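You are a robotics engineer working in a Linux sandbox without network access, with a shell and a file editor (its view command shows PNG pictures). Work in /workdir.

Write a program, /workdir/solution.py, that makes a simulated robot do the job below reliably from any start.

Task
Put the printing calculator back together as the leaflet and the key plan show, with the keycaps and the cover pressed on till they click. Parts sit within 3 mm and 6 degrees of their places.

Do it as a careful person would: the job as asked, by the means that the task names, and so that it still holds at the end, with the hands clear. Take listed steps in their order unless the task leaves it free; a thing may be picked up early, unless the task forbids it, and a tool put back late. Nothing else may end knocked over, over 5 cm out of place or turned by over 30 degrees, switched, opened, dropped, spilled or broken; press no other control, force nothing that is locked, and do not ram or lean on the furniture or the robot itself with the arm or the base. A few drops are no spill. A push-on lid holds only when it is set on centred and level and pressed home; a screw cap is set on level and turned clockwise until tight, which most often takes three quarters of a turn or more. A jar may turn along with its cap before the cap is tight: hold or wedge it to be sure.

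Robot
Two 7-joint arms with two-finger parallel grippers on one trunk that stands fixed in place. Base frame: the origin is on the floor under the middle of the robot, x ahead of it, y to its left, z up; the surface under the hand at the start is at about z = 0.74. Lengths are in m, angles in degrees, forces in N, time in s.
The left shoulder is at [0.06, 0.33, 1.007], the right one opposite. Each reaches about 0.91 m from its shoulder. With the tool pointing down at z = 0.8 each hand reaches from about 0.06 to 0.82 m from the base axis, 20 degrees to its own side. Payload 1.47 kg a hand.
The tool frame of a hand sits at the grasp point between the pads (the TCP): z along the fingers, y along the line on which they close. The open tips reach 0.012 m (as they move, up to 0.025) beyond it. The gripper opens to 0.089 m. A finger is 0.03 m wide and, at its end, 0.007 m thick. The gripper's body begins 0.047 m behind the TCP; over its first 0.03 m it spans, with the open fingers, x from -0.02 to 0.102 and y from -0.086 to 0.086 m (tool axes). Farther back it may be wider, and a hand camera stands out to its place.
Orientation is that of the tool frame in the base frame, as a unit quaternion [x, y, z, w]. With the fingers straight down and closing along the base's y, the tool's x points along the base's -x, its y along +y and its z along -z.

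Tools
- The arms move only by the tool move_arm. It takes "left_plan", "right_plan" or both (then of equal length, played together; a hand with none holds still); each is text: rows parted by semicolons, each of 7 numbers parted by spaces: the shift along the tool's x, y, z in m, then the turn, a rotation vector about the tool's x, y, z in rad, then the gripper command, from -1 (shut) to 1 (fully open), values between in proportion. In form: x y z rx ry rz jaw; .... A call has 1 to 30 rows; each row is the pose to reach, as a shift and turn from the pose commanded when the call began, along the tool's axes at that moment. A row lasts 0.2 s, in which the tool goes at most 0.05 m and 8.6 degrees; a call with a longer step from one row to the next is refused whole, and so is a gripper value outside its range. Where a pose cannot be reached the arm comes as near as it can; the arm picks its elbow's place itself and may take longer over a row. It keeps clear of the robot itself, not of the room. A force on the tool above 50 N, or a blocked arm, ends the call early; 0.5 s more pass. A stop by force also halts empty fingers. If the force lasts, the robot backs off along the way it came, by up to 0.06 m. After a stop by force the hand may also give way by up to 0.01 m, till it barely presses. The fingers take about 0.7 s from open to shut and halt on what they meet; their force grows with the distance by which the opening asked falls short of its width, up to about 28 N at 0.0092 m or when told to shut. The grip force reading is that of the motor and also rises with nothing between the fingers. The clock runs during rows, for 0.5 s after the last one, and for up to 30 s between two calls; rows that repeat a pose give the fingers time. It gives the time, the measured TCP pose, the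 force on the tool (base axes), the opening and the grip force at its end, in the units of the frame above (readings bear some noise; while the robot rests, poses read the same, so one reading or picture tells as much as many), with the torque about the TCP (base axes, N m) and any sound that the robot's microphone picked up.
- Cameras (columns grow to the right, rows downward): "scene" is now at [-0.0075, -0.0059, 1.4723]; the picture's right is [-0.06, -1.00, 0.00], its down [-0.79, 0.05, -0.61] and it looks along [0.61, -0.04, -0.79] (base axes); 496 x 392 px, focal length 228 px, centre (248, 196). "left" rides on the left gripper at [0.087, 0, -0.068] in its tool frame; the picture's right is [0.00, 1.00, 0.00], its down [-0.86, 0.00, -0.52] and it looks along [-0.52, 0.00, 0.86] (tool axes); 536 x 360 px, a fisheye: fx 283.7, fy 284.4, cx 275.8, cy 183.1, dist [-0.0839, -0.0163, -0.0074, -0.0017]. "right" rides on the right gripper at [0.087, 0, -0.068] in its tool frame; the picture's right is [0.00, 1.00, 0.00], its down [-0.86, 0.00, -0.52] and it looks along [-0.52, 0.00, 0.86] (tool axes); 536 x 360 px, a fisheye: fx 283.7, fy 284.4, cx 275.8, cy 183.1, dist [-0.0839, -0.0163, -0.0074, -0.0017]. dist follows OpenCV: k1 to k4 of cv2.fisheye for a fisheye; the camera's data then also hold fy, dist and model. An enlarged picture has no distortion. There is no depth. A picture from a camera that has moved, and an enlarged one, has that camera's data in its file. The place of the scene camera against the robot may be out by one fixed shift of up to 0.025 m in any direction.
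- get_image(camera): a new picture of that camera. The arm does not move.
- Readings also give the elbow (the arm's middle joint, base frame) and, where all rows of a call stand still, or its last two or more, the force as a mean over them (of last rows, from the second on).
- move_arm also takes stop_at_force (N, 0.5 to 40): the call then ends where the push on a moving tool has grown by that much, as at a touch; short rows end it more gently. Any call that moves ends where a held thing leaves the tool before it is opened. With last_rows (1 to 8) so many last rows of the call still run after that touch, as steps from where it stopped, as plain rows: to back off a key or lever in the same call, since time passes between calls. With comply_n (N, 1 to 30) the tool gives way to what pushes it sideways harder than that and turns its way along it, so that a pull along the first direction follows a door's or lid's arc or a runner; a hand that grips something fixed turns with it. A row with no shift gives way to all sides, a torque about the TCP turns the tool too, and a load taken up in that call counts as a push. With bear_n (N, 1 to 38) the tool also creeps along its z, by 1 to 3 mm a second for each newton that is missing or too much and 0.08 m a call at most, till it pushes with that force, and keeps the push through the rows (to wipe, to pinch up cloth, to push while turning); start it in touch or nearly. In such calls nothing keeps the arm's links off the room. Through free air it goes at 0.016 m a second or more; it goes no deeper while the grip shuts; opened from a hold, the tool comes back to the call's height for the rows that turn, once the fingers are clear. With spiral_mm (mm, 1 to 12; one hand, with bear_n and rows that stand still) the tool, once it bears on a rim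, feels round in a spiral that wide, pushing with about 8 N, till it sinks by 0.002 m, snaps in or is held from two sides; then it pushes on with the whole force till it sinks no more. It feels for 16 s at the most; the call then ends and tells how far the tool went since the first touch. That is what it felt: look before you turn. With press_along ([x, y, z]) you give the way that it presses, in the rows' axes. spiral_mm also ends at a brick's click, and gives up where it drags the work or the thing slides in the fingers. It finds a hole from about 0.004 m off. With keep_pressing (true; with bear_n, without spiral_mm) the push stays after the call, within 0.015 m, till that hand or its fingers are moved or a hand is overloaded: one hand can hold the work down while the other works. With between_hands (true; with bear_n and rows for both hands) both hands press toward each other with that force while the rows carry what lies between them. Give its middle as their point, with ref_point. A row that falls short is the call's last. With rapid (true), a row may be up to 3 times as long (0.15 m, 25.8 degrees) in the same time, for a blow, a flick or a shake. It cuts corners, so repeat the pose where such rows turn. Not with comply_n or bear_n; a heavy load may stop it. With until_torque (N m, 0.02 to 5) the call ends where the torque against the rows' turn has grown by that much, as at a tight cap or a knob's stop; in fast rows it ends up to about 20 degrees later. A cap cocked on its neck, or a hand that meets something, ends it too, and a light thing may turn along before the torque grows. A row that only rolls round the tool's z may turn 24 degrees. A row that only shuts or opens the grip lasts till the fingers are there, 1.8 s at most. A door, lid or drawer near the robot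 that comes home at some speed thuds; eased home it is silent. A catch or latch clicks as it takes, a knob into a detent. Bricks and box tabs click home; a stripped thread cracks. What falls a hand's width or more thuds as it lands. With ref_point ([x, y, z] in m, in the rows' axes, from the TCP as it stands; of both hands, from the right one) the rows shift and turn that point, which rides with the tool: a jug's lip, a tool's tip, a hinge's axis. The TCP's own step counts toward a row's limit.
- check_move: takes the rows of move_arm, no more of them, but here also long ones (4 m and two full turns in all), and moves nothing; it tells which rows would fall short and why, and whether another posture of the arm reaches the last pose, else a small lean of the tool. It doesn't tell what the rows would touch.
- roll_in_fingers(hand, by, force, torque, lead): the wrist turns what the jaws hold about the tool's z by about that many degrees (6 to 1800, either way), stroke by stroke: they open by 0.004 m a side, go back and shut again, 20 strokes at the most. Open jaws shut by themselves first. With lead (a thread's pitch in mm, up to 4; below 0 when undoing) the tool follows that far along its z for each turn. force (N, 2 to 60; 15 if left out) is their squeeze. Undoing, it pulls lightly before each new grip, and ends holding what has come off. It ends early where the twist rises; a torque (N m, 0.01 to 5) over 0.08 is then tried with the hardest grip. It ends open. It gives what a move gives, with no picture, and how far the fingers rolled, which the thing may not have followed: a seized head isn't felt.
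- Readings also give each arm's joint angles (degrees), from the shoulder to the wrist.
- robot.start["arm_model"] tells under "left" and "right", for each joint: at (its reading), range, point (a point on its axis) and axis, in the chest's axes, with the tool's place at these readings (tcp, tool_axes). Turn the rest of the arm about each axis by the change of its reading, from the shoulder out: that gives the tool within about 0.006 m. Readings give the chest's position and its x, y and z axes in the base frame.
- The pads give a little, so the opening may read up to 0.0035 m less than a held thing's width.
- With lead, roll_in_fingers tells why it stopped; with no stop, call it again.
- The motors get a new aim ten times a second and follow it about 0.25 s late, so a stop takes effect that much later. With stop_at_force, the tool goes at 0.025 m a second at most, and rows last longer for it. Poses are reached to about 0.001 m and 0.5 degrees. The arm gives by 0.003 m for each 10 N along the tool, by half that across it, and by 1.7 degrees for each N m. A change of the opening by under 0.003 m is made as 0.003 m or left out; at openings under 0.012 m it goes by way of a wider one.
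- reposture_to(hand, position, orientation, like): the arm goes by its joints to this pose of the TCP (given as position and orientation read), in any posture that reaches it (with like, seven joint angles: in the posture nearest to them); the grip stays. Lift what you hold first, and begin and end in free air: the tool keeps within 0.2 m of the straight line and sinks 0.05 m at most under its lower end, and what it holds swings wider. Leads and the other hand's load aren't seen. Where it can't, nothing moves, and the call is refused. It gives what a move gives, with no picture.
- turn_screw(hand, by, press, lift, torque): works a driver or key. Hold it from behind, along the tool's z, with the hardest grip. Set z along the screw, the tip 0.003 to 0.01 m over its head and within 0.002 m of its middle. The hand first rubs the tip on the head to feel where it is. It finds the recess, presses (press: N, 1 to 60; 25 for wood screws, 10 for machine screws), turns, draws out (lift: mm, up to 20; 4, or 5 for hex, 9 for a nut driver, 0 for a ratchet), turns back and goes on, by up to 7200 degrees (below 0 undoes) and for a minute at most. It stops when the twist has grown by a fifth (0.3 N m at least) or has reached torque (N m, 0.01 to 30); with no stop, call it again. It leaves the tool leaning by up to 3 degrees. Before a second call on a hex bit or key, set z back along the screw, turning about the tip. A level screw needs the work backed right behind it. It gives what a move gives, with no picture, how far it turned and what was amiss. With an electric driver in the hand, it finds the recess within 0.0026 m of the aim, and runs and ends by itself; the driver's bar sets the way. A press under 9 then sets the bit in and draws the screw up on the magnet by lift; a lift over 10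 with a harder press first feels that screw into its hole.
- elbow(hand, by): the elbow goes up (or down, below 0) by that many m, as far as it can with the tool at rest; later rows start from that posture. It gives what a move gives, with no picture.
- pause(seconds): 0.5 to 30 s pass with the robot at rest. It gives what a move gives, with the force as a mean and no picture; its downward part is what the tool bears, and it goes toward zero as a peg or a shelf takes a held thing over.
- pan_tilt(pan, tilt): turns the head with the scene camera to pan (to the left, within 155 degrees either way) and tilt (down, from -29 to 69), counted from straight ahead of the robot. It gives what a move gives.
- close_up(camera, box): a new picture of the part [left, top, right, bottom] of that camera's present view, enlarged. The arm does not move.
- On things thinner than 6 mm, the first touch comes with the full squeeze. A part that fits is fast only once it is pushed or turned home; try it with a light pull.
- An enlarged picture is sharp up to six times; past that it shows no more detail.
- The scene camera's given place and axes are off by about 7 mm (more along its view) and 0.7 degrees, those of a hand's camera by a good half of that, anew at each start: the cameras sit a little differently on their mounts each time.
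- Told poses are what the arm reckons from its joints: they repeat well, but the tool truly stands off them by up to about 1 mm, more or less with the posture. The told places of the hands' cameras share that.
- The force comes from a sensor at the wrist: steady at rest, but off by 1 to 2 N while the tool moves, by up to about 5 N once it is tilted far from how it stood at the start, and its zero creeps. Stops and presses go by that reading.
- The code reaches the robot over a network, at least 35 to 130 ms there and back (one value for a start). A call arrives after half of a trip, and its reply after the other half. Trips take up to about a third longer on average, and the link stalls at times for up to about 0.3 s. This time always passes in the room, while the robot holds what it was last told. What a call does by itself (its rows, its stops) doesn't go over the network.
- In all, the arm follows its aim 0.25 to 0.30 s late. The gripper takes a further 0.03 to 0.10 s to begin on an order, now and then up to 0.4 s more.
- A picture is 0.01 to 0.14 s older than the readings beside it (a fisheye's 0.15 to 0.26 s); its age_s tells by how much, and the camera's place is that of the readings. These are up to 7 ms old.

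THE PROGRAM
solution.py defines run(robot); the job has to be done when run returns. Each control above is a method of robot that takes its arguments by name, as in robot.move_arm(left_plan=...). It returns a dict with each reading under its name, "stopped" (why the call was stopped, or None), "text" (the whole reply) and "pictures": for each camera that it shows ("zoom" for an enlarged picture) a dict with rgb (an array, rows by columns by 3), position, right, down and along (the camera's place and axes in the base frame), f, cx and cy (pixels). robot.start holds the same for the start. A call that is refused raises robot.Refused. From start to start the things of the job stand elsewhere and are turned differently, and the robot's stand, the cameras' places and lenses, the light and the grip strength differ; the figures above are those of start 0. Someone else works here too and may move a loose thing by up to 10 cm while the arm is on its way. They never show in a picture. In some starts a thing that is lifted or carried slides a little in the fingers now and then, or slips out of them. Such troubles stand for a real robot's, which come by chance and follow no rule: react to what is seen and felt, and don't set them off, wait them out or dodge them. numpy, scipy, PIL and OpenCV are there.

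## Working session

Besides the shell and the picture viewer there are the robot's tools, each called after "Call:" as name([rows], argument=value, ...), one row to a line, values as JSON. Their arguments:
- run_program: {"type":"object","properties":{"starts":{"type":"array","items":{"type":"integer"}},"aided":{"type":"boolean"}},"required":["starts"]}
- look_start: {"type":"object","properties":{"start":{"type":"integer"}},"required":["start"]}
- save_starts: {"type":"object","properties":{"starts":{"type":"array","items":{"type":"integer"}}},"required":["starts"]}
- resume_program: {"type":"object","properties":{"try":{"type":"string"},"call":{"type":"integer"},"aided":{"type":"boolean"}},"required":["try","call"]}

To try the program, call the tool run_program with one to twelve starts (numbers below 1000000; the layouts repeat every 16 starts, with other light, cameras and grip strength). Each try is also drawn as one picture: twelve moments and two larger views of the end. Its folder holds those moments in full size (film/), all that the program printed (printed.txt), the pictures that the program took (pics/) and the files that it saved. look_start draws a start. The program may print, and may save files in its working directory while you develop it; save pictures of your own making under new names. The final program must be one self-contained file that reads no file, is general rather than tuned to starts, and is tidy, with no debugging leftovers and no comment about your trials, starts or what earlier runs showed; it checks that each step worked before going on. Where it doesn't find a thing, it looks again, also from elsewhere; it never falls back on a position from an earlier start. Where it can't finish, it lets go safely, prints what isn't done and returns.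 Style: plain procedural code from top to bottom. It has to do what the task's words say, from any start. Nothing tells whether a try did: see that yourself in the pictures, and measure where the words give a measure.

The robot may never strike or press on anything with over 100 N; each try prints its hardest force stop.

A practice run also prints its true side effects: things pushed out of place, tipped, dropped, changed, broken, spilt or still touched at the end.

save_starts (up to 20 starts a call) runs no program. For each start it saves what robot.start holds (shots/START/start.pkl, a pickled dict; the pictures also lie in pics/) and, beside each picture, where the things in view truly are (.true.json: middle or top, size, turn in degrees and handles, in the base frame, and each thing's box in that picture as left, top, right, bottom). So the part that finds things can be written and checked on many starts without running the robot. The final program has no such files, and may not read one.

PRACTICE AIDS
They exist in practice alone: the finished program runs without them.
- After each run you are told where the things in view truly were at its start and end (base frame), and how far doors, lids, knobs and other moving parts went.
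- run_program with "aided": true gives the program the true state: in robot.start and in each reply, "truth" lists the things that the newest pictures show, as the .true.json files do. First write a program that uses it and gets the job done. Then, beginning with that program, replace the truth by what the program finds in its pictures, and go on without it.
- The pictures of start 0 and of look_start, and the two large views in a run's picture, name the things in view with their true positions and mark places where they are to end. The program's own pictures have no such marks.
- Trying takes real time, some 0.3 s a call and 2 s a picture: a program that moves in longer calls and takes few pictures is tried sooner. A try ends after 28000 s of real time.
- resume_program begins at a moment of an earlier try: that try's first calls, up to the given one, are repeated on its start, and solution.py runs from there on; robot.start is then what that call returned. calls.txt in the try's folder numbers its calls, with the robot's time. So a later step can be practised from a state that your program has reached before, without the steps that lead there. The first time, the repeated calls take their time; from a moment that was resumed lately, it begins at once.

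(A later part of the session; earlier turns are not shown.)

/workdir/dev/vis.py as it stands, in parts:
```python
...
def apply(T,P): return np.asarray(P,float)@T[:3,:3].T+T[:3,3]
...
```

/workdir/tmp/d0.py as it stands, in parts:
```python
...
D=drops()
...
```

```bash
cd /workdir && cat src/i_look.py src/j_hands.py
```

```text
# ---------------------------------------------------------------- looking with the hand cameras

# The sides from which a hand looks at a place: its lean away from the shoulder and the angle of its last joint.
SIDES = ((0.6, 0), (0.3, 100), (0.3, -100), (0, 0))


def lookout(job, hand, target, distance, lean, spin):
    """The tool pose from which the hand's camera has the target in its middle; None if the arm can't get there."""
    outward = unit(np.r_[(target - job.shoulder[hand])[:2], 0])
    tool = shift(*target)
    for _ in range(3):
        tool = tool_at(job, hand, tool[:3, 3], DOWN + lean * outward, spin)
        tool = shift(*target - apply(tool @ job.seat[hand], (0, 0, distance))) @ tool
    clear = job.map is None or room(job, tool, FULL_GAP, obstacles(job)) > 15
    return tool if clear and reaches(job, hand, tool) else None


def calculator_view(job, hand):
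    view = close_up(job, hand, apply(job.calculator, block(-110, 110, -145, 145, 30, 30)))
    view.colours = colour_maps(view.image)
    return view


def calibrate(job, hand):
    """Works out how the hand's camera sits on its mount from views of the calculator; tells whether they agree."""
    target = apply(job.calculator, (0, -25, 35))
    tools = [lookout(job, hand, target, distance, lean, spin)
             for spin, distance, lean in product(range(-120, 121, 30), (205, 330), (0.15, 0.55, 1.0))]
    tools = [tool for tool in tools if tool is not None]
    chosen = [0] if tools else []
    while 0 < len(chosen) < min(6, len(tools)):
        chosen.append(np.argmax([min(np.dot(apart(tool, tools[i]), (0.4, 1)) for i in chosen) for tool in tools]))
    sightings = []
    for i in sorted(chosen):
        if go(job, hand, tools[i], FULL_GAP):
            view = calculator_view(job, hand)
            pose = find_calculator(job, view, places_near(job.calculator[:2, 3], 50, 5))
            if pose is not None:
                job.calculator = pose
                sightings.append((view.told, inv(view.pose) @ pose))
    if len(sightings) < 3:
        return False

    def misfits(guess):
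        standing = on_table(*guess[6:9]) @ shift(z=guess[9])
        seen = [untwist(inv(standing) @ told @ twist(guess[:6]) @ pose) / (0.6, 0.6, 0.6, 0.2, 0.2, 0.15)
                for told, pose in sightings]
        return np.r_[np.ravel(seen), guess[:6] / (5, 5, 9, 0.5, 0.5, 0.5), guess[9] / 0.2]

    solution = least_squares(misfits, np.r_[np.zeros(6), job.calculator[:2, 3], heading(job.calculator), 0])
    P("calibrated", hand, len(tools), len(sightings), solution.x, abs(solution.fun).max(), solution.fun[:-7].reshape(-1, 6).std(0))  # DBG
    if abs(solution.fun).max() > 6:
        return False
    job.mount[hand], job.calculator = twist(solution.x[:6]), on_table(*solution.x[6:9])
    return True


def calibrate_scene(job, before):
    """Shifts the scene camera's place till it shows the calculator where the hands have found it.

    It must still stand where that camera showed it before.
    """
    picture_table(job)
    view = calculator_view(job, "scene")
    seen = find_calculator(job, view, places_near(job.calculator[:2, 3], 60, 5))
    P("scene sees", seen is not None and (six(seen), six(before)))  # DBG
    if seen is None or apart(seen, job.calculator)[1] > 3 or norm((seen - before)[:2, 3]) > 15:
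        return False
    job.mount["scene"] = inv(view.told) @ job.calculator @ inv(seen) @ view.pose
    P("scene mount", six(job.mount["scene"]))  # DBG
    return True


def fit_loose(view, name, guess, spotted, blocks):
    """The pose of a loose part and the share of its outlines that shows: flat, propped on something, or fallen over."""
    kind = kind_of(name)
    upright = [spotted, spotted @ turn("z", 90)]
    falls = FALLS if kind.size.max() < 40 else []
    fallen = [lying(name, pose[:3, 3], heading(pose), fall) for pose in upright for fall in falls]
    options = [(guess, False, 0.03)] + [(pose, False, 0) for pose in upright] + [(pose, False, -0.05) for pose in fallen]
    options += [(pose, True, -0.08) for pose in [guess] + upright]
    best, best_share, best_score = guess, 0, 0
    for start, propped, bonus in options:
        if best_score < 1 + bonus:
            height, tilt = (8, 12) if propped else (0.7, 0.3)
            up = abs(start[2, :3]).round()
            sigma = np.r_[np.where(up, height, 8), np.where(up, 10, tilt) * (0.001 if kind.round else 1, 1, 1)]
            pose, share = fit(view, start, kind.edges, sigma, (3 * kind.grain, 1.5 * kind.grain, 1.5, 0.8, 0.5), blocks)
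            score = share + bonus - 0.1 * (name == "cartridge" and facing(view, pose) < 0.2)
            if score > best_score:
                best, best_share, best_score = pose, share, score
    return best, best_share


def locate(job, hand, name, guess, within):
    """Looks for a loose part of this kind near the guess; gives its own name and its pose, or None."""
    kind = kind_of(name)
    span = norm(kind.size[:2]) / 2 + within + 25
    view = close_up(job, hand, block(-span, span, -span, span, 0, 0) + guess[:3, 3])
    view.colours = colour_maps(view.image)
    found = spot(view, name, places_near(guess[:2, 3], within, kind.grain))
    if not found or found[0][0] < 0.25:
        P("   not spotted", name, found)  # DBG
        snap("unspotted " + name, view, guess)  # DBG
        return None
    pose, share = fit_loose(view, name, guess, found[0][1], own_gripper(job, hand) + obstacles(job))
    P("   located", name, "score %.2f share %.2f" % (found[0][0], share), six(pose), "off", (pose - guess)[:3, 3], "up", pose[2, :3])  # DBG
    snap("locate " + name, view, pose, guess)  # DBG
    if kind is KINDS["cap"]:
        likeness, key, read = read_key(view, pose)
        P("   read", key, "%.2f facing %.2f" % (likeness, facing(view, read)))  # DBG
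        distance, angle = apart(pose, guess)
        if likeness + 0.2 * (key == name) > 0.85:
            name, pose = (key if key in STEMS else name if name in STEMS else missing(job)[-1]), read
        elif name not in STEMS or distance > 6 or angle > 15:
            return None
    return (name, pose) if share > 0.6 and name not in job.fitted else None


def look_down_on(job, point, side=SIDES[0]):
    """Brings a hand's camera over the point, unless one is there already; gives that hand, or None."""
    hands = sorted(HANDS, key=lambda hand: norm((point - job.shoulder[hand])[:2]))
    for hand in hands if side == SIDES[0] else ():
        camera = job.aim[hand] @ job.seat[hand]
        aside = apply(inv(camera), point)
        if norm((camera[:3, 3] - point)[:2]) < 90 and 170 < aside[2] < 260 and norm(aside[:2]) < 80:
            return hand
    for lean, hand in product(sorted((0, 0.25, 0.55, 0.8, 1.1), key=lambda lean: abs(lean - side[0])), hands):
        tool = lookout(job, hand, point, 215, lean, side[1])
        if tool is not None and go(job, hand, tool, FULL_GAP):
            return hand
    return None


def inspect(job, name, guess):
    """Notes the part that lies near the guess, if one shows there from one of several sides."""
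    for side in SIDES:
        hand = look_down_on(job, guess[:3, 3], side)
        found = hand and locate(job, hand, name, guess, 20)
        if found:
            job.loose[found[0]] = found[1]
            return


def missing(job):
    return [name for name in SEATS if name not in job.fitted and name not in job.loose]


def missing_kinds(job):
    kinds = ["cap" if name in STEMS else name for name in missing(job)]
    return [kind for kind in ("cover", "roll", "cartridge", "platen", "cap") if kind in kinds]


def survey(job):
    """Brings the map and the places of the loose parts up to date; tells whether the calculator was found."""
    if not any(map_table(job, picture_table(job, pan)) for pan in (0, 15, -15)):
        return False
    known, job.loose = job.loose, {}
    leads = []
    for name, pose in leads_in(job.map, job.map.islands, missing_kinds(job)):
        same = [other for other in known if kind_of(other) is kind_of(name) and norm((known[other] - pose)[:2, 3]) < 7
                and (name == "cap" or abs((heading(known[other]) - heading(pose) + 90) % 180 - 90) < 15)]
        if same:
            job.loose[same[0]] = known.pop(same[0])
        else:
            leads.append((name, pose))
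    leads += known.items()
    P("survey: kept", list(job.loose), "leads", [(n, p[:2, 3].round().tolist()) for n, p in leads])  # DBG
    snap_map(job)  # DBG
    here = np.array([300, -600])
    while leads:
        name, pose = leads.pop(np.argmin([norm(pose[:2, 3] - here) + 500 * (pose[1, 3] > 0) for _, pose in leads]))
        here = pose[:2, 3]
        if name in missing(job) + missing_kinds(job):
            inspect(job, name, pose)
    return True


def sweep(job):
    """Goes over the table with the hand cameras, from behind the calculator on, till no part is missing."""
    places = grid(range(320, 900, 180), range(-630, 631, 180), TABLE)
    places = places[shows(job.map, job.map.to_edge, places) > 0]
    for place in sorted(places, key=lambda place: norm(place - job.calculator[:3, 3] - (150, 0, 0))):
        hand = missing(job) and look_down_on(job, place + (0, 0, 40))
        if hand:
            view = close_up(job, hand, block(-170, 170, -170, 170, 0, 0) + place)
            top = top_view([view], place[:2] - 170, place[:2] + 170, TABLE, 1.0)
            top.colours = colour_maps(top.image)
            bare = (shows(job.map, job.map.to_edge, top.ground) > 0) & (shows(job.map, job.map.to_boards, top.ground) > 0)
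            known = calculator_blocks(job) + loose_blocks(job) + own_gripper(job, hand)
            leads = leads_in(top, top.seen & bare & ~covered(top, known), missing_kinds(job))
            P("   sweep", place, [(n, p[:2, 3].round().tolist()) for n, p in leads])  # DBG
            snap("sweep", view, shift(*place))  # DBG
            for kind, pose in leads:
                if kind in missing_kinds(job):
                    inspect(job, kind, pose)


# ---------------------------------------------------------------- picking up and letting go

def holds_on(job, way):
    return abs(finger_gap(job, way.hand) - way.grip.width) < 2


def lower(job, hand, tool, force, pace=2.0):
    """Lowers the tool to this pose unless it touches something; gives the height by which it stays above it."""
    arrived = follow(job, hand, [tool], pace=pace, stop_at_force=force)
    short = tool_pose(job, hand)[2, 3] - tool[2, 3]
    if arrived and short > 1.5:
        follow(job, hand, [shift(z=-short) @ tool], pace=pace, stop_at_force=force)
    return tool_pose(job, hand)[2, 3] - tool[2, 3]


def let_go(job, hand, rise=HOVER):
    follow(job, hand, [], min(finger_gap(job, hand) + 6, FULL_GAP))
    follow(job, hand, [shift(z=rise) @ job.aim[hand]], pace=15)


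def let_go_here(job, hand):
    """Lowers what the hand holds till it touches something, and lets go."""
    lower(job, hand, shift(z=TABLE - job.aim[hand][2, 3]) @ job.aim[hand], 4, pace=5)
    let_go(job, hand)


def grasp(job, way):
    """Comes down from the hover and shuts the fingers on the thing; tells whether it is between them."""
    hand, tool = way.hand, way.start @ way.grip.pose
    follow(job, hand, [shift(z=kind_of(way.name).size[2] + 10) @ tool], pace=20)
    short = lower(job, hand, tool, 6, pace=5)
    tell(job, hand, "   down short %.1f" % short)  # DBG
    if short < 2:
        follow(job, hand, [], 0)
        way.held = inv(tool_pose(job, hand)) @ way.start
        way.held[1, 3] = 0
        tell(job, hand, "   shut")  # DBG
        if holds_on(job, way):
            return True
    let_go(job, hand)
    return False


def pick(job, way):
    """Finds the part anew from the hover, takes it and lifts it; tells whether it is held."""
    name, hand, grip = way.name, way.hand, way.grip
    P("   plan", name, hand, "cost %.1f" % way.cost, six(grip.pose), np.round(wrist(job, hand, way.start @ grip.pose)), np.round(wrist(job, hand, way.goal @ grip.pose)), way.goal[:3, 3])  # DBG
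    if not go(job, hand, shift(z=HOVER) @ way.start @ grip.pose, grip.width + OPENING):
        tell(job, hand, "   GO FAILED", True)  # DBG
        return False
    found = locate(job, hand, name, job.loose.pop(name), 8)
    if not found:
        return False
    job.loose[found[0]] = found[1]
    start = min(alike(name, found[1]), key=lambda pose: apart(pose, way.start)[1])
    if found[0] != name or apart(start, way.start)[1] > 20:
        return False
    way.start = start
    if room(job, start @ grip.pose, grip.width + OPENING, obstacles(job, but=name)) < 0 or not grasp(job, way):
        return False
    del job.loose[name]
    follow(job, hand, [shift(z=HOVER) @ job.aim[hand]], pace=15)
    tell(job, hand, "   lifted")  # DBG
    return holds_on(job, way)


def put_down(job, way, pose):
    """Sets the held part down on the table in this pose; tells whether it got there."""
    tool = pose @ inv(way.held)
    arrived = any(holds_on(job, way) and go(job, way.hand, shift(z=HOVER) @ tool) for _ in range(2))
    tell(job, way.hand, "   put down", not arrived)  # DBG
    if not holds_on(job, way):
        return False
    if not arrived:
        let_go_here(job, way.hand)
        return False
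    follow(job, way.hand, [shift(z=20) @ tool], pace=15)
    lower(job, way.hand, tool, 4, pace=4)
    tell(job, way.hand, "   set down")  # DBG
    let_go(job, way.hand)
    job.loose[way.name] = lying(way.name, pose[:3, 3], heading(pose)) if kind_of(way.name).round else pose
    return True


def carry(job, way):
    return way is not None and pick(job, way) and put_down(job, way, way.goal)


def measure_held(job, way):
    """Notes how the part sits in the fingers now; tells whether it shows there."""
    tool, kind = tool_pose(job, way.hand), kind_of(way.name)
    view = close_up(job, way.hand, apply(tool @ way.held, box(kind.size + 20)))
    axes = abs(way.held[:3, :3].T)
    sigma = np.r_[axes @ (3, 1.5, 3), axes @ (1.5, 8, 1.5)] * (1, 1, 1, 0.001 if kind.round else 1, 1, 1)
    reaches = (1.4 * kind.grain, 0.8 * kind.grain, 0.7, 0.4)
    best, best_share = None, kind.clear - 0.1
    for x, z in sorted(places_near((0, 0), 9, 3), key=norm):
        start = tool @ shift(x, 0, z) @ way.held
        pose, share = fit([view], start, edges_of(way.name), sigma, reaches)
        if share > best_share:
            best, best_share = pose, share + 0.03
        if share > kind.clear:
            break
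    P("   held", way.name, "share %.2f" % (best_share - 0.03), (x, z), "change", best is not None and six(inv(tool) @ best @ inv(way.held) @ shift(*way.held[:3, 3])) - np.r_[way.held[:3, 3], 0, 0, 0])  # DBG
    snap("held " + way.name, view, tool @ way.held if best is None else best, tool)  # DBG
    if best is not None:
        way.held = inv(tool) @ best
    return best is not None


def measure_calculator(job, hand, blocks=()):
    """Refines the calculator's pose from where the hand is; tells whether it stands about where it was."""
    view = close_up(job, hand, apply(job.calculator, block(-80, 80, -120, 58, 30, 45)))
    pose, share = fit_calculator(job, view, job.calculator, (3, 3, 2, 0.3, 0.3, 1), (4, 2, 1, 0.6, 0.4), blocks)
    P("   calc share %.2f" % share, "change", six(inv(job.calculator) @ pose))  # DBG
    snap("calc", view, pose)  # DBG
    if share > 0.45:
        job.calculator = pose
    return share > 0.45


# ---------------------------------------------------------------- putting a part on the calculator

TRIALS = np.vstack([(0, 0, 0), disc(0.9, count=3), (0, 0, 0), -disc(0.9, count=3), disc(1.7, count=8)])


def put_on(job, way):
    """Sets the held part into its seat, feeling for it round the measured place; tells whether it went in."""
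    hand, kind = way.hand, kind_of(way.name)
    seat = inv(job.calculator) @ shift(z=-kind.free) @ way.goal

    def tool_for(height, aside=(0, 0, 0)):
        return job.calculator @ shift(*aside) @ shift(z=height) @ seat @ inv(way.held)

    def measured():
        return (holds_on(job, way) and measure_held(job, way)
                and measure_calculator(job, hand, [(tool_pose(job, hand) @ way.held, box(kind.size))]))

    arrived = go(job, hand, tool_for(kind.rim + 24))
    tell(job, hand, "   arrived", not arrived)  # DBG
    if not (arrived and measured()):
        return False
    follow(job, hand, [tool_for(kind.rim + 4)], pace=5, stop_at_force=6)
    job.heard = ""
    for count, aside in enumerate(TRIALS):
        if count % 4 == 0 and not measured():
            return False
        follow(job, hand, [tool_for(kind.rim + 2.5, aside)], pace=10)
        short = lower(job, hand, tool_for(kind.free, aside), 6)
        tell(job, hand, "   trial %s short %.1f" % (aside[:2], short))  # DBG
        if not holds_on(job, way):
            return False
        if short < 2.3:
            let_go(job, hand, 20)
            return True
        follow(job, hand, [shift(z=3) @ job.aim[hand]], pace=10)
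    return False


def clicked(job):
    return "snap" in job.heard or "click" in job.heard


def press(job, name):
    """Presses on the part with the shut fingertips till it clicks; tells whether it did."""
    kind, blocks = kind_of(name), obstacles(job)
    spots = [SEATS[name] @ shift(z=kind.size[2] / 2) @ tool_on(yaw, pitch, 0, 0)
             for yaw in range(0, 360, 90) for pitch in PITCHES[:9]]
    costs = [[strain(job, hand, tool) + cramp(job, tool, 0, blocks) + sum(apart(tool, job.aim[hand])) / 60
              for tool in job.calculator @ spots] for hand in HANDS]
    h, i = np.unravel_index(np.argmin(costs), np.shape(costs))
    hand, above = HANDS[h], job.calculator @ shift(z=kind.free + 9) @ spots[i]
    distance, angle = apart(above, job.aim[hand])
    arrived = costs[h][i] < np.inf and (follow(job, hand, [], 0) and follow(job, hand, [above], pace=15)
                                        if angle < 15 and distance < 40 else go(job, hand, above, 0))
    if not (arrived and measure_calculator(job, hand, [(job.calculator @ shift(z=kind.free) @ SEATS[name], box(kind.size))])):
        return False
    tool = job.calculator @ spots[i]
    follow(job, hand, [shift(z=kind.free + 6) @ tool], pace=10)
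    for force in (20, 30, 40):
        follow(job, hand, [shift(z=-22) @ tool], pace=2, stop_at_force=force)
        tell(job, hand, "   press %d at %.1f" % (force, (tool_pose(job, hand) - tool)[2, 3]))  # DBG
        follow(job, hand, [shift(z=4) @ tool], pace=10)
        if clicked(job):
            break
    follow(job, hand, [shift(z=HOVER) @ tool], pace=20)
    follow(job, hand, [], 40)
    return clicked(job)


def shows_seated(job, hand, name):
    """Whether the hand's camera shows the part in its seat."""
    kind = kind_of(name)
    if not (hand and measure_calculator(job, hand, [(job.calculator @ SEATS[name], box(kind.size))])):
        return False
    seat = job.calculator @ SEATS[name]
    view = close_up(job, hand, apply(seat, box(kind.size + 16)))
    pose, share = fit([view], seat, edges_of(name), (1, 1, 2, 0.01 if kind.round else 2, 2, 2), (2.5, 1.5, 0.8, 0.5),
                      calculator_blocks(job))
    P("   seated", name, "share %.2f" % share, six(inv(seat) @ pose))  # DBG
    snap("seated " + name, view, pose, seat)  # DBG
    distance, angle = apart(seat, pose)
    return share > 0.55 and distance < 2.7 and angle < 5.5


def sits_right(job, name):
    """Whether the part shows in its seat, from where the hand is or else from other sides."""
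    place = (job.calculator @ SEATS[name])[:3, 3]
    hand = min(HANDS, key=lambda hand: norm(job.aim[hand][:3, 3] - place))
    if norm(job.aim[hand][:3, 3] - place) < 120 and shows_seated(job, hand, name):
        return True
    return any(shows_seated(job, look_down_on(job, place, side), name) for side in SIDES)
```

```bash
cd /workdir && cat src/k_run.py dev/dbg.py dev/x20.py; cat tmp/base.py tmp/sub.py tmp/d0.py
```

```text
# ---------------------------------------------------------------- the job

ATTEMPTS = 10
FARTHEST_SEAT, HANDY_SEAT = 800, 700


def begin(robot):
    job = SimpleNamespace(robot=robot, reading=robot.start, heard="", gap={}, aim={}, shoulder={}, seat={},
                          mount={camera: np.eye(4) for camera in HANDS + ("scene",)}, lens=dict(robot.start["pictures"]),
                          map=None, calculator=np.eye(4), rest=None, loose={}, fitted=[], failed=[], silent=[])
    for hand in HANDS:
        job.gap[hand] = FULL_GAP
        job.aim[hand] = tool_pose(job, hand)
        job.seat[hand] = inv(job.aim[hand]) @ camera_pose(job.lens[hand])
        job.shoulder[hand] = (np.array(robot.start["chest position"]) + robot.start["arm_model"][hand]["point"][0]) * 1000
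    return job


def get_ready(job):
    """Finds the calculator, calibrates the cameras on it and finds the parts."""
    for pan in (0, 0, 15, -15):
        if map_table(job, picture_table(job, pan)):
            before = job.calculator
            if all(calibrate(job, hand) for hand in HANDS) and calibrate_scene(job, before) and survey(job):
                sweep(job)
                return True
    return False


def seat_distance(job):
    """How far the farthest seat is from the nearer shoulder."""
    return max(min(norm((job.calculator @ seat)[:2, 3] - job.shoulder[hand][:2]) for hand in HANDS) for seat in SEATS.values())


def near(job, blocks, distance):
    """The loose parts within this distance of the blocks, the nearest first."""
    gaps = {name: distances(apply(pose, lattice(box(kind_of(name).size), 10)), blocks).min() for name, pose in job.loose.items()}
    return sorted((name for name in gaps if gaps[name] < distance), key=gaps.get)


def make_room(job, name):
    """Moves one of the part's neighbours out of the way; tells whether it did."""
    size = kind_of(name).size
    for other in near(job, [(job.loose[name], box(size))], 55):
        way = other != name and way_aside(job, other, [(job.loose[name], box(size + 100))])
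        if way:
            return carry(job, way)
    return False


def lay_aside(job, name, keep_clear=()):
    """Takes a part to a free place, or a neighbour if that is in the way; tells whether the part has gone there."""
    way = way_aside(job, name, keep_clear) if name in job.loose else None
    if name in job.loose and not way:
        make_room(job, name)
    return carry(job, way)


def draw_near(job):
    """Clears a lane in front of the calculator and pulls it toward the robot by its cartridge holder."""
    lanes = []
    for angle in (0, 20, -20, 40, -40):
        pull = apply(turn("z", angle), (HANDY_SEAT - seat_distance(job), 0, 0))
        lane = [(shift(*pull * part) @ job.calculator, CASE) for part in np.linspace(0.2, 1, 5)]
        if all(distances(apply(pose, lattice(corners, 10)), lane).min() > 10 for pose, corners in rest_blocks(job)):
            lanes.append((len(near(job, lane, 22)) + abs(angle) / 10, pull, lane))
    if not lanes:
        return
    _, pull, lane = min(lanes, key=lambda option: option[0])
    P("draw near", pull, near(job, lane, 22))  # DBG
    if not all(lay_aside(job, name, lane) for name in near(job, lane, 22)):
        return
    way = plan(job, "holder", job.calculator @ HOLDER, shift(*pull) @ job.calculator @ HOLDER)
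    if not (way and go(job, way.hand, shift(z=HOVER) @ way.start @ way.grip.pose, way.grip.width + OPENING)
            and measure_calculator(job, way.hand)):
        return
    way.start = job.calculator @ HOLDER
    if grasp(job, way):
        follow(job, way.hand, [shift(*pull) @ job.aim[way.hand]], pace=5, stop_at_force=20)
        tell(job, way.hand, "   pulled")  # DBG
        follow(job, way.hand, [tool_pose(job, way.hand)])
        let_go(job, way.hand)


def hemmed_in(job, name):
    """Whether the parts that go on the calculator before this one would keep the fingers from it."""
    later = SimpleNamespace(**{**vars(job), "fitted": list(SEATS)[:list(SEATS).index(name)], "loose": {}})
    return cost_of(plan(later, name, job.loose[name], job.loose[name])) > cost_of(
        plan(SimpleNamespace(**{**vars(later), "fitted": []}), name, job.loose[name], job.loose[name])) + 3


def prepare(job):
    """Brings the calculator within reach, and takes away the parts that lie too close to it."""
    for _ in range(ATTEMPTS):
        if seat_distance(job) > FARTHEST_SEAT:
            draw_near(job)
        elif all(lay_aside(job, name) for name in [name for name in job.loose if hemmed_in(job, name)]):
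            return
        survey(job)


def choose_way(job, name):
    """The way to the seat, after the part or its neighbours have been laid better where that is needed."""
    for _ in range(4):
        pose = job.loose[name]
        direct = None if tumbled(name, pose) else way_to_seat(job, name, pose)
        if cost_of(direct) < 7:
            return direct

        def onward(place):
            cost = cost_of(way_to_seat(job, name, place))
            return cost if cost < cost_of(direct) - 3 else np.inf

        aside = way_upright(job, name) if tumbled(name, pose) else way_aside(job, name, onward=onward)
        P("   direct", cost_of(direct), "aside", cost_of(aside), "tumbled", tumbled(name, pose))  # DBG
        if direct and not aside:
            return direct
        if not (carry(job, aside) if aside else make_room(job, name)):
            return None
    return None


def press_home(job, name):
    """Presses the part till it clicks, if it is one that does; tells whether it sits right."""
    if kind_of(name).clicks and not press(job, name) and not (survey(job) and press(job, name)):
        job.silent.append(name)
    return sits_right(job, name) or kind_of(name).clicks and clicked(job)


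def fit_part(job, name):
    """Takes the part to its seat, presses it home if it is to click, and checks it; tells whether it is done."""
    for attempt in range(ATTEMPTS):
        P("=====", name, attempt, job.reading["time"])  # DBG
        if (attempt or name not in job.loose) and not survey(job):
            continue
        if name not in job.loose:
            sweep(job)
        if name not in job.loose:
            return False
        way = choose_way(job, name)
        if not way:
            continue
        if pick(job, way):
            if not put_on(job, way):
                put_down(job, way, way.start)
            elif press_home(job, name):
                return True
        P("   FAILED", name)  # DBG
        job.failed.append((way.hand, id(way.grip)))
    return False


def assemble(job):
    """Fits the parts in their order, and looks at the end whether those in sight are all still in their seats."""
    for _ in range(2):
        for name in SEATS:
            if name not in job.fitted:
                if not fit_part(job, name):
                    return
                job.fitted.append(name)
        P("===== final check", job.reading["time"])  # DBG
        job.fitted = [name for name in SEATS if name in ("platen", "cartridge") or sits_right(job, name)]
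        if len(job.fitted) == len(SEATS):
            return


def run(robot):
    job = begin(robot)
    try:
        if get_ready(job):
            P("loose", {n: p[:3, 3].round().tolist() + [round(heading(p))] for n, p in job.loose.items()})  # DBG
            save(job)  # DBG
            prepare(job)
            assemble(job)
    except robot.Refused as refusal:
        print("The robot refused a move:", refusal)
    for hand in HANDS:
        if job.gap[hand] == 0 and finger_gap(job, hand) > 5:
            let_go_here(job, hand)
        park(job, hand)
    undone = [name for name in SEATS if name not in job.fitted]
    print("Not fitted: " + ", ".join(undone) if undone else "All parts are in their seats.")
    if job.silent:
        print("No click heard from: " + ", ".join(job.silent))
import pickle as _pk, time as _tm, os as _os, copy as _cp
np.set_printoptions(precision=2, suppress=True, linewidth=200, legacy='1.25')
DEBUG = []
_N = [0]
VERBOSE = False
def P(*a):
    with open('out.txt', 'a') as f: print(*a, file=f)
def six(T): return np.round(untwist(T), 2)
def tell(job, h, tag='', text=False):
    r = job.reading
    P(tag, h[0], 't', r['time'], 'err', np.round((tool_pose(job, h) - job.aim[h])[:3, 3], 2), '%.2f' % apart(tool_pose(job, h), job.aim[h])[1], 'F', r[h + '_contact_force'], 'gap', r[h + '_finger_gap'], 'STOP' if r['stopped'] else '', 'REACH' if 'out of reach' in r['text'] else '', job.heard[-40:], 'q', np.round(r[h + '_joint angles']).astype(int).tolist() if VERBOSE else '')
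    if text: P('      AT', tool_pose(job, h)[:3, 3], r[h + '_joint angles'], r['stopped'], r['text'][:300].replace('\n', ' | '))
def _jpg(im): return cv2.imencode('.jpg', np.clip(im + 0.5, 0, 255).astype(np.uint8)[..., ::-1], [cv2.IMWRITE_JPEG_QUALITY, 96, cv2.IMWRITE_JPEG_SAMPLING_FACTOR, cv2.IMWRITE_JPEG_SAMPLING_FACTOR_444])[1]
def snap(tag, view, pose, extra=None):
    _N[0] += 1
    P('      [#%d %s]' % (_N[0], tag))
    with open('views.pkl', 'ab') as f: _pk.dump(dict(n=_N[0], tag=tag, jpg=_jpg(view.image), vpose=view.pose, f=view.f, centre=view.centre, pose=pose, extra=extra), f)
def snap_map(job): snap('map', job.map, job.calculator, dict(job.loose))
def save(job):
    j = _cp.copy(job); j.robot = None; j.lens = {}; j.reading = {k: v for k, v in job.reading.items() if k != 'pictures'}
    j.map = SimpleNamespace(pose=job.map.pose, f=job.map.f, centre=job.map.centre, to_boards=job.map.to_boards.astype(np.float16), to_edge=job.map.to_edge.astype(np.float16))
    _pk.dump(j, open('job.pkl', 'wb'))

def truth_now(job):
    t = job.robot.get_image(camera='scene')['truth']
    return t['things'] if isinstance(t, dict) else t

def vrec(job, hand, view):
    return dict(jpg=_jpg(view.image), vpose=view.pose, f=view.f, centre=view.centre, tool=tool_pose(job, hand) if hand else None, gap=finger_gap(job, hand) if hand else None)

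TNAME = {'number keycap': 'cap', 'platen roller': 'platen', 'ink cartridge': 'cartridge', 'tally roll': 'roll', 'printer cover': 'cover'}
FALLEN = []
def truth_for(job, name, things):
    kind = 'cap' if name in STEMS else name
    known = [p[:3, 3] for n, p in job.loose.items() if n != name] + [(job.calculator @ SEATS[n])[:3, 3] for n in job.fitted] + FALLEN
    c = [t for t in things if TNAME.get(t['name']) == kind]
    if kind == 'cap': c = [t for t in c if min(norm(np.array(t['centre']) * 1000 - k) for k in known) > 7]
    return c[0] if c else None

def last_truth(job, hand):
    t = job.robot.get_image(camera=hand)['truth']
    return t['things'] if isinstance(t, dict) else t

def record(job, name, tag):
    rec = dict(name=name, tag=tag, wide=[], zoom=[], calculator=job.calculator, fitted=list(job.fitted), loose=dict(job.loose), rest=job.rest, fallen=list(FALLEN))
    hand = look_down_on(job, apply(job.calculator, (0, 0, 40)))
    if hand:
        measure_calculator(job, hand); rec['calculator'] = job.calculator
        rec['wide'].append(vrec(job, hand, calculator_view(job, hand)))
    t = hand and truth_for(job, name, last_truth(job, hand))
    picture_table(job)
    rec['scene'] = vrec(job, None, calculator_view(job, 'scene'))
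    t = t or truth_for(job, name, truth_now(job))
    rec['truth'] = t
    P('RECORD', name, tag, t)
    if t and t['centre'][2] > 0.7:
        at = np.array(t['centre']) * 1000
        FALLEN.append(at)
        span = norm(kind_of(name).size[:2]) / 2 + 45
        for side in SIDES:
            hand = look_down_on(job, at + (3, -4, 0), side)
            if hand: rec['zoom'].append(vrec(job, hand, close_up(job, hand, block(-span, span, -span, span, 0, 0) + at)))
    with open('drops.pkl', 'ab') as f: _pk.dump(rec, f)

def turn_test(job, name):
    for falls in (FALLS[1:], FALLS[:1], None, None):
        if name not in job.loose: survey(job)
        if name not in job.loose: P('TURN lost', name); return
        t0 = _tm.process_time()
        way = way_aside(job, name, falls=falls) if falls else way_upright(job, name)
        P('TURN', name, 'from', job.loose[name][2, :3], 'to', way and way.goal[2, :3], 'cpu', _tm.process_time() - t0)
        ok = carry(job, way)
        if way:
            t = truth_for(job, name, last_truth(job, way.hand))
            P('TURN result', ok, t and (t['centre'], t['tilt'], t['yaw']), way.goal[:3, 3])

def run(robot):
    job = begin(robot)
    rng = np.random.default_rng(int(robot.start['pictures']['scene']['rgb'].astype(int).sum()))
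    if not get_ready(job): return
    save(job); prepare(job)
    names = list(SEATS)
    turn_test(job, rng.choice(['.', '00', '0', 'cartridge']))
    m = int(rng.choice([0, 0, 1, 2, 3, 4, 4, 5, 7, 9]))
    for name in names[:m]:
        if fit_part(job, name): job.fitted.append(name)
    for name in names[m:m + (1 if m in (2, 3) else 2 if m < 2 else 0)] + names[max(m, 4):max(m, 4) + (4 if m > 3 else 2)]:
        if name not in job.loose: continue
        way = choose_way(job, name)
        if not (way and pick(job, way)): continue
        tool = way.goal @ inv(way.held)
        goal = shift(*np.r_[rng.uniform(-45, 45, 2), 0]) @ tool @ turn('z', rng.uniform(-40, 40)) @ turn('y', rng.uniform(-12, 12))
        goal[2, 3] = TRAVEL_HEIGHT - rng.choice([0, 0, 40])
        go(job, way.hand, goal)
        follow(job, way.hand, [], FULL_GAP)
        job.robot.pause(seconds=2)
        record(job, name, 'drop')
    for hand in HANDS: park(job, hand)
import pickle,glob,os,sys,time
os.chdir('/workdir')
for f in sorted(glob.glob('src/[a-w]_*.py')): exec(compile(open(f).read(),f,'exec'))
np.set_printoptions(precision=2,suppress=True,linewidth=180)
def six(T): return np.round(untwist(T),2)
SETS=sorted(glob.glob('runs/01[12]_start*'),key=lambda s:int(s.split('start')[1]))
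def load(d): return pickle.load(open(d+'/log.pkl','rb'))
def montage(ims,cols,name='tmp/a.png'):
    H=max(i.shape[0] for i in ims); W=max(i.shape[1] for i in ims); m=np.zeros((H*-(-len(ims)//cols),W*cols,3),np.uint8)
    for k,im in enumerate(ims):
        if im.ndim==2: im=np.dstack([im]*3)
        r,c=divmod(k,cols); m[r*H:r*H+im.shape[0],c*W:c*W+im.shape[1]]=np.clip(im,0,255)
    cv2.imwrite(name,m[...,::-1])
DEBUG=[None]
def P(*a): print(*a)
def snap(*a): pass
def draw(k=-1,sc=1,crop=None):
    view,pose,points,at,miss,weight,H=DEBUG[k]
    im=cv2.resize(np.clip(255*(view.image/255)**0.7,0,255).astype(np.uint8),None,fx=sc,fy=sc,interpolation=cv2.INTER_CUBIC)
    sp=pixels(view,points,pose)
    for a,e,w in zip(sp,miss,weight): cv2.circle(im,tuple((a*sc*16-8).astype(int)),10,(0,255,0) if abs(e)<1.2 and w>0 else (255,0,0) if w>0 else (0,120,255),-1,16,4)
    if crop:
        c=(sp.mean(0)*sc).astype(int); im=cv2.getRectSubPix(im,(crop,crop),(float(c[0]),float(c[1])))
    return im
def truth_of(d):
    import json
    n=int(d.split('start')[1])%16; T={}
    for c in ['scene','left','right']:
        for t in json.load(open(f'shots/{n}/pics/000_{c}.true.json'))['things']: T[tuple(t['centre'])]=t
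    return list(T.values())
NAME={'number keycap':'cap','printing calculator':'calculator','platen roller':'platen','ink cartridge':'cartridge','tally roll':'roll','printer cover':'cover'}
def views(run):
    out={}
    with open('runs/%s/views.pkl'%run,'rb') as f:
        while True:
            try: d=pickle.load(f)
            except Exception: break
            out[d['n']]=d
    return out
def as_view(d): return SimpleNamespace(pose=d['vpose'],f=d['f'],centre=d['centre'],image=cv2.imdecode(d['jpg'],1)[...,::-1].astype(np.float32))
def overlay(d,size=500,lines=True):
    v=as_view(d); im=np.clip(255*(v.image/255)**0.7,0,255).astype(np.uint8).copy(); t=d['tag'].split()
    sh=[]
    if t[0]=='calc': sh=CALCULATOR_EDGES+[edge(STEM+(x,y,0)) for x,y in STEMS.values()]
    elif len(t)>1 and t[1] in list(KINDS)+list(STEMS): sh=kind_of(t[1]).edges
    for s in sh*lines:
        p,_=outline(v,d['pose'],s)
        for a in pixels(v,p,d['pose'])[::2]: cv2.circle(im,tuple((np.clip(a,-999,9999)*16-8).astype(int)),10,(0,255,0),-1,16,4)
    k=size/max(im.shape[:2]); im=cv2.resize(im,None,fx=k,fy=k,interpolation=cv2.INTER_AREA)
    cv2.putText(im,'%d %s'%(d['n'],d['tag']),(3,14),0,0.5,(255,255,0),1); return im
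def sub(p, *pairs):
    p='/workdir/src/'+p if '/' not in p else p
    s=open(p).read()
    for a,b in zip(pairs[::2],pairs[1::2]):
        assert s.count(a)==1,(p,a,s.count(a))
        s=s.replace(a,b)
    open(p,'w').write(s)
def setdef(p, name, text):
    import re
    p='/workdir/src/'+p
    s=open(p).read()
    m=re.search(r'^(@cache\n)?def %s\(.*?(?=\n\n\n|\n*\Z)'%name,s,re.S|re.M)
    assert m,(p,name)
    s=s[:m.start()]+text.strip('\n')+s[m.end():]
    open(p,'w').write(s)
exec(open('/workdir/tmp/base.py').read())
def drops():
    out=[]
    for d in sorted(glob.glob('runs/01[78]_start*')):
        if not os.path.exists(d+'/drops.pkl'): continue
        with open(d+'/drops.pkl','rb') as f:
            while True:
                try: r=pickle.load(f)
                except EOFError: break
                r['run']=d[5:]; out.append(r)
    return out
D=drops()
def gam(im): return np.clip(255*(im/255)**0.75,0,255).astype(np.uint8).copy()
def label(im,t): cv2.putText(im,t,(3,14),0,0.5,(255,255,0),1); return im
```

```bash
cd /workdir && cat > tmp/d3.py <<'E'
exec(open('/workdir/tmp/d0.py').read())
for i,r in enumerate(D):
    t=r['truth']
    if not t: print(i,r['run'],r['name'],'no truth', len(r['wide'])); continue
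    c=apply(inv(r['calculator']),np.array(t['centre'])*1000)
    print(i,r['run'],r['name'],'calc',c.round(0),'tilt',t.get('tilt'),'yaw',t.get('yaw'),'nz',len(r['zoom']),'fitted',len(r['fitted']),'fallen',len(r['fallen']))
print(D[0]['truth'])
E
timeout 100 python tmp/d3.py; cat tmp/d1.py; cat tmp/l2.py tmp/p2.py; ls runs; du -sh runs
```

```text
0 017_start16 8 calc [ 11. -36.  39.] tilt 172 yaw 173.0 nz 4 fitted 5 fallen 0
1 017_start16 9 calc [ 12. -49.  37.] tilt 180 yaw 175.0 nz 4 fitted 5 fallen 1
2 017_start16 4 calc [-143.   -5.    7.] tilt 0 yaw -82.0 nz 4 fitted 5 fallen 2
3 017_start16 5 calc [-20. -61.  41.] tilt 94 yaw 0.0 nz 4 fitted 5 fallen 3
4 017_start17 roll calc [100. 173.  24.] tilt 168 yaw -7.0 nz 4 fitted 3 fallen 0
5 017_start17 7 calc [-135.   -9.    9.] tilt 90 yaw 136.0 nz 4 fitted 3 fallen 1
6 017_start17 8 calc [-12.  54.  68.] tilt 90 yaw 31.0 nz 4 fitted 3 fallen 2
7 017_start18 cartridge calc [-38.  54.  48.] tilt 150 yaw -90.0 nz 4 fitted 1 fallen 0
8 017_start18 cover no truth 1
9 017_start18 7 no truth 1
10 017_start18 8 calc [11.  2. 37.] tilt 0 yaw -122.0 nz 4 fitted 1 fallen 1
11 017_start19 6 calc [-184.    9.    9.] tilt 90 yaw -123.0 nz 4 fitted 9 fallen 0
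12 017_start19 1 calc [ 11. -58.  39.] tilt 90 yaw 120.0 nz 4 fitted 9 fallen 1
13 017_start19 2 no truth 1
14 017_start19 3 no truth 1
15 017_start21 cartridge calc [42. 30. 48.] tilt 155 yaw -103.0 nz 4 fitted 1 fallen 0
16 017_start21 cover calc [-8. 27. 53.] tilt 19 yaw -102.0 nz 4 fitted 1 fallen 1
17 017_start21 7 calc [-41. -66.  41.] tilt 104 yaw 150.0 nz 4 fitted 1 fallen 2
18 017_start21 8 no truth 1
19 017_start23 8 calc [-177.  -28.    9.] tilt 90 yaw -92.0 nz 4 fitted 5 fallen 0
20 017_start23 9 calc [-45. -71.  41.] tilt 76 yaw -79.0 nz 4 fitted 5 fallen 1
21 017_start23 4 calc [-150.  -29.    7.] tilt 180 yaw 24.0 nz 4 fitted 5 fallen 2
22 017_start23 5 no truth 1
23 017_start24 cartridge calc [117. -26.  18.] tilt 89 yaw 80.0 nz 4 fitted 1 fallen 0
24 017_start24 cover no truth 1
25 017_start24 7 calc [-48. -10.  41.] tilt 106 yaw -179.0 nz 4 fitted 1 fallen 1
26 017_start24 8 calc [-171.  -47.    7.] tilt 0 yaw -150.0 nz 4 fitted 1 fallen 2
27 017_start25 7 no truth 1
28 017_start25 8 no truth 1
29 017_start25 4 no truth 1
30 017_start26 cartridge calc [-32.   2.  42.] tilt 90 yaw 131.0 nz 4 fitted 1 fallen 0
31 017_start26 cover calc [16. 17. 62.] tilt 17 yaw 57.0 nz 4 fitted 1 fallen 1
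32 017_start26 7 calc [230. -68.   6.] tilt 0 yaw 151.0 nz 4 fitted 1 fallen 2
33 017_start28 cover calc [-33.  23.  56.] tilt 10 yaw -91.0 nz 4 fitted 2 fallen 0
34 017_start28 7 calc [-134.  -46.   10.] tilt 90 yaw -107.0 nz 4 fitted 2 fallen 1
35 017_start28 8 calc [ 39. -86.  55.] tilt 90 yaw 124.0 nz 4 fitted 2 fallen 2
36 017_start29 7 calc [-29. -22.  42.] tilt 0 yaw 69.0 nz 4 fitted 4 fallen 0
37 017_start29 8 calc [-192.  -79.   13.] tilt 90 yaw -125.0 nz 4 fitted 4 fallen 1
38 017_start29 9 calc [ 52. -48.  53.] tilt 180 yaw 94.0 nz 4 fitted 4 fallen 2
39 017_start29 4 calc [-97. -84.   9.] tilt 90 yaw 11.0 nz 4 fitted 4 fallen 3
40 017_start31 4 calc [-132.   38.    7.] tilt 180 yaw -77.0 nz 4 fitted 7 fallen 0
41 017_start31 5 calc [-77. -71.  39.] tilt 90 yaw -100.0 nz 4 fitted 7 fallen 1
42 017_start31 6 calc [-18. -91.  39.] tilt 90 yaw -138.0 nz 4 fitted 7 fallen 2
43 017_start31 1 calc [  28. -161.    9.] tilt 90 yaw 146.0 nz 4 fitted 7 fallen 3
{'name': 'number keycap', 'centre': [0.509, -0.012, 0.779], 'size': [0.018, 0.018, 0.015], 'yaw': 173.0, 'tilt': 172, 'foot_top_z': [0.77, 0.788]}
exec(open('/workdir/tmp/d0.py').read())
ims=[]
for i,r in enumerate(D):
    if r['zoom']:
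        v=as_view(r['zoom'][0]); im=cv2.resize(gam(v.image),(250,250),interpolation=cv2.INTER_AREA); ims.append(label(im,'%d %s %d'%(i,r['name'],len(r['zoom']))))
montage(ims,6)
exec(open('/workdir/tmp/p2.py').read().split("if __name__")[0])
run,ns=sys.argv[1].split(':'); V=views(run); job=loadjob(int(run.split('start')[1]))
job.loose={}
ims=[]
def snap(tag,view,pose,extra=None):
    d=dict(V[n]); d['pose']=pose; d['tag']=tag; ims.append(overlay(d,380))
def own_gripper(*a): return []
for n in map(int,ns.split(',')):
    d=V[n]; v=as_view(d)
    close_up=lambda *a: v
    name=d['tag'].split()[1]; guess=d['extra'] if d['extra'] is not None else d['pose']
    t0=time.time(); r=locate(job,'left',name,guess,20)
    print(n,d['tag'],'->',r and (r[0],six(r[1])),'%.1fs'%(time.time()-t0))
montage(ims,4)
exec(open('/workdir/tmp/base.py').read())
def lean(t): return np.degrees(np.arccos(min(1,-t[2,2])))
def carry(job,way):
    if way is None: print('   no carry'); return False
    print('   carry',way.name,way.hand,'%.1f'%way.cost,way.start[:2,3].round(),way.goal[:2,3].round(),round(lean(way.goal@way.grip.pose)))
    job.loose[way.name]=way.goal; return True
def go(*a): return True
def survey(job): return True
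def measure_calculator(*a): return True
def grasp(job,way):
    print('   drag',way.hand,way.cost,lean(way.start@way.grip.pose)); job.calculator=way.goal@inv(HOLDER); return False
def loadjob(n):
    job=pickle.load(open('runs/014_start%d/job.pkl'%n,'rb'))
    job.map.to_boards=job.map.to_boards.astype(np.float32); job.map.to_edge=job.map.to_edge.astype(np.float32)
    job.failed=[]; job.silent=[]
    return job
if __name__=='__main__':
  for n in map(int,sys.argv[1:]):
    job=loadjob(n)
    out=[];t0=time.time()
    print(n,seat_distance(job),len(job.loose))
    prepare(job)
    print('   prepared %.0fs'%(time.time()-t0))
    for name in SEATS:
        if name not in job.loose: out.append(name+':missing'); job.fitted.append(name); continue
        way=choose_way(job,name)
        if way is None: out.append(name[:4]+':NONE')
        else: out.append('%s:%s%.0f/%.0f'%(name[:4],way.hand[0],way.cost,lean(way.goal@way.grip.pose)))
        del job.loose[name]; job.fitted.append(name)
    print(n,'%.0fs'%(time.time()-t0),' '.join(out),flush=True)
003_start7
004_start7
005_start7
006_start7
007_start7
008_start7
009_start7
010_start7
011_start2
011_start6
012_start0
012_start10
012_start12
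012_start13
012_start14
012_start15
012_start3
012_start4
012_start5
012_start8
013_start14
013_start7
014_start16
014_start17
014_start18
014_start19
014_start20
014_start21
014_start22
014_start23
014_start24
014_start25
014_start26
014_start27
015_start18
015_start19
016_start28
016_start29
016_start30
016_start31
016_start32
016_start33
016_start34
016_start35
016_start36
016_start37
016_start38
016_start42
017_start16
017_start17
017_start18
017_start19
017_start21
017_start23
017_start24
017_start25
017_start26
017_start28
017_start29
017_start31
2.4G	runs
```

```bash
cd /workdir && timeout 100 python tmp/d1.py
```

```text
(no output)
```

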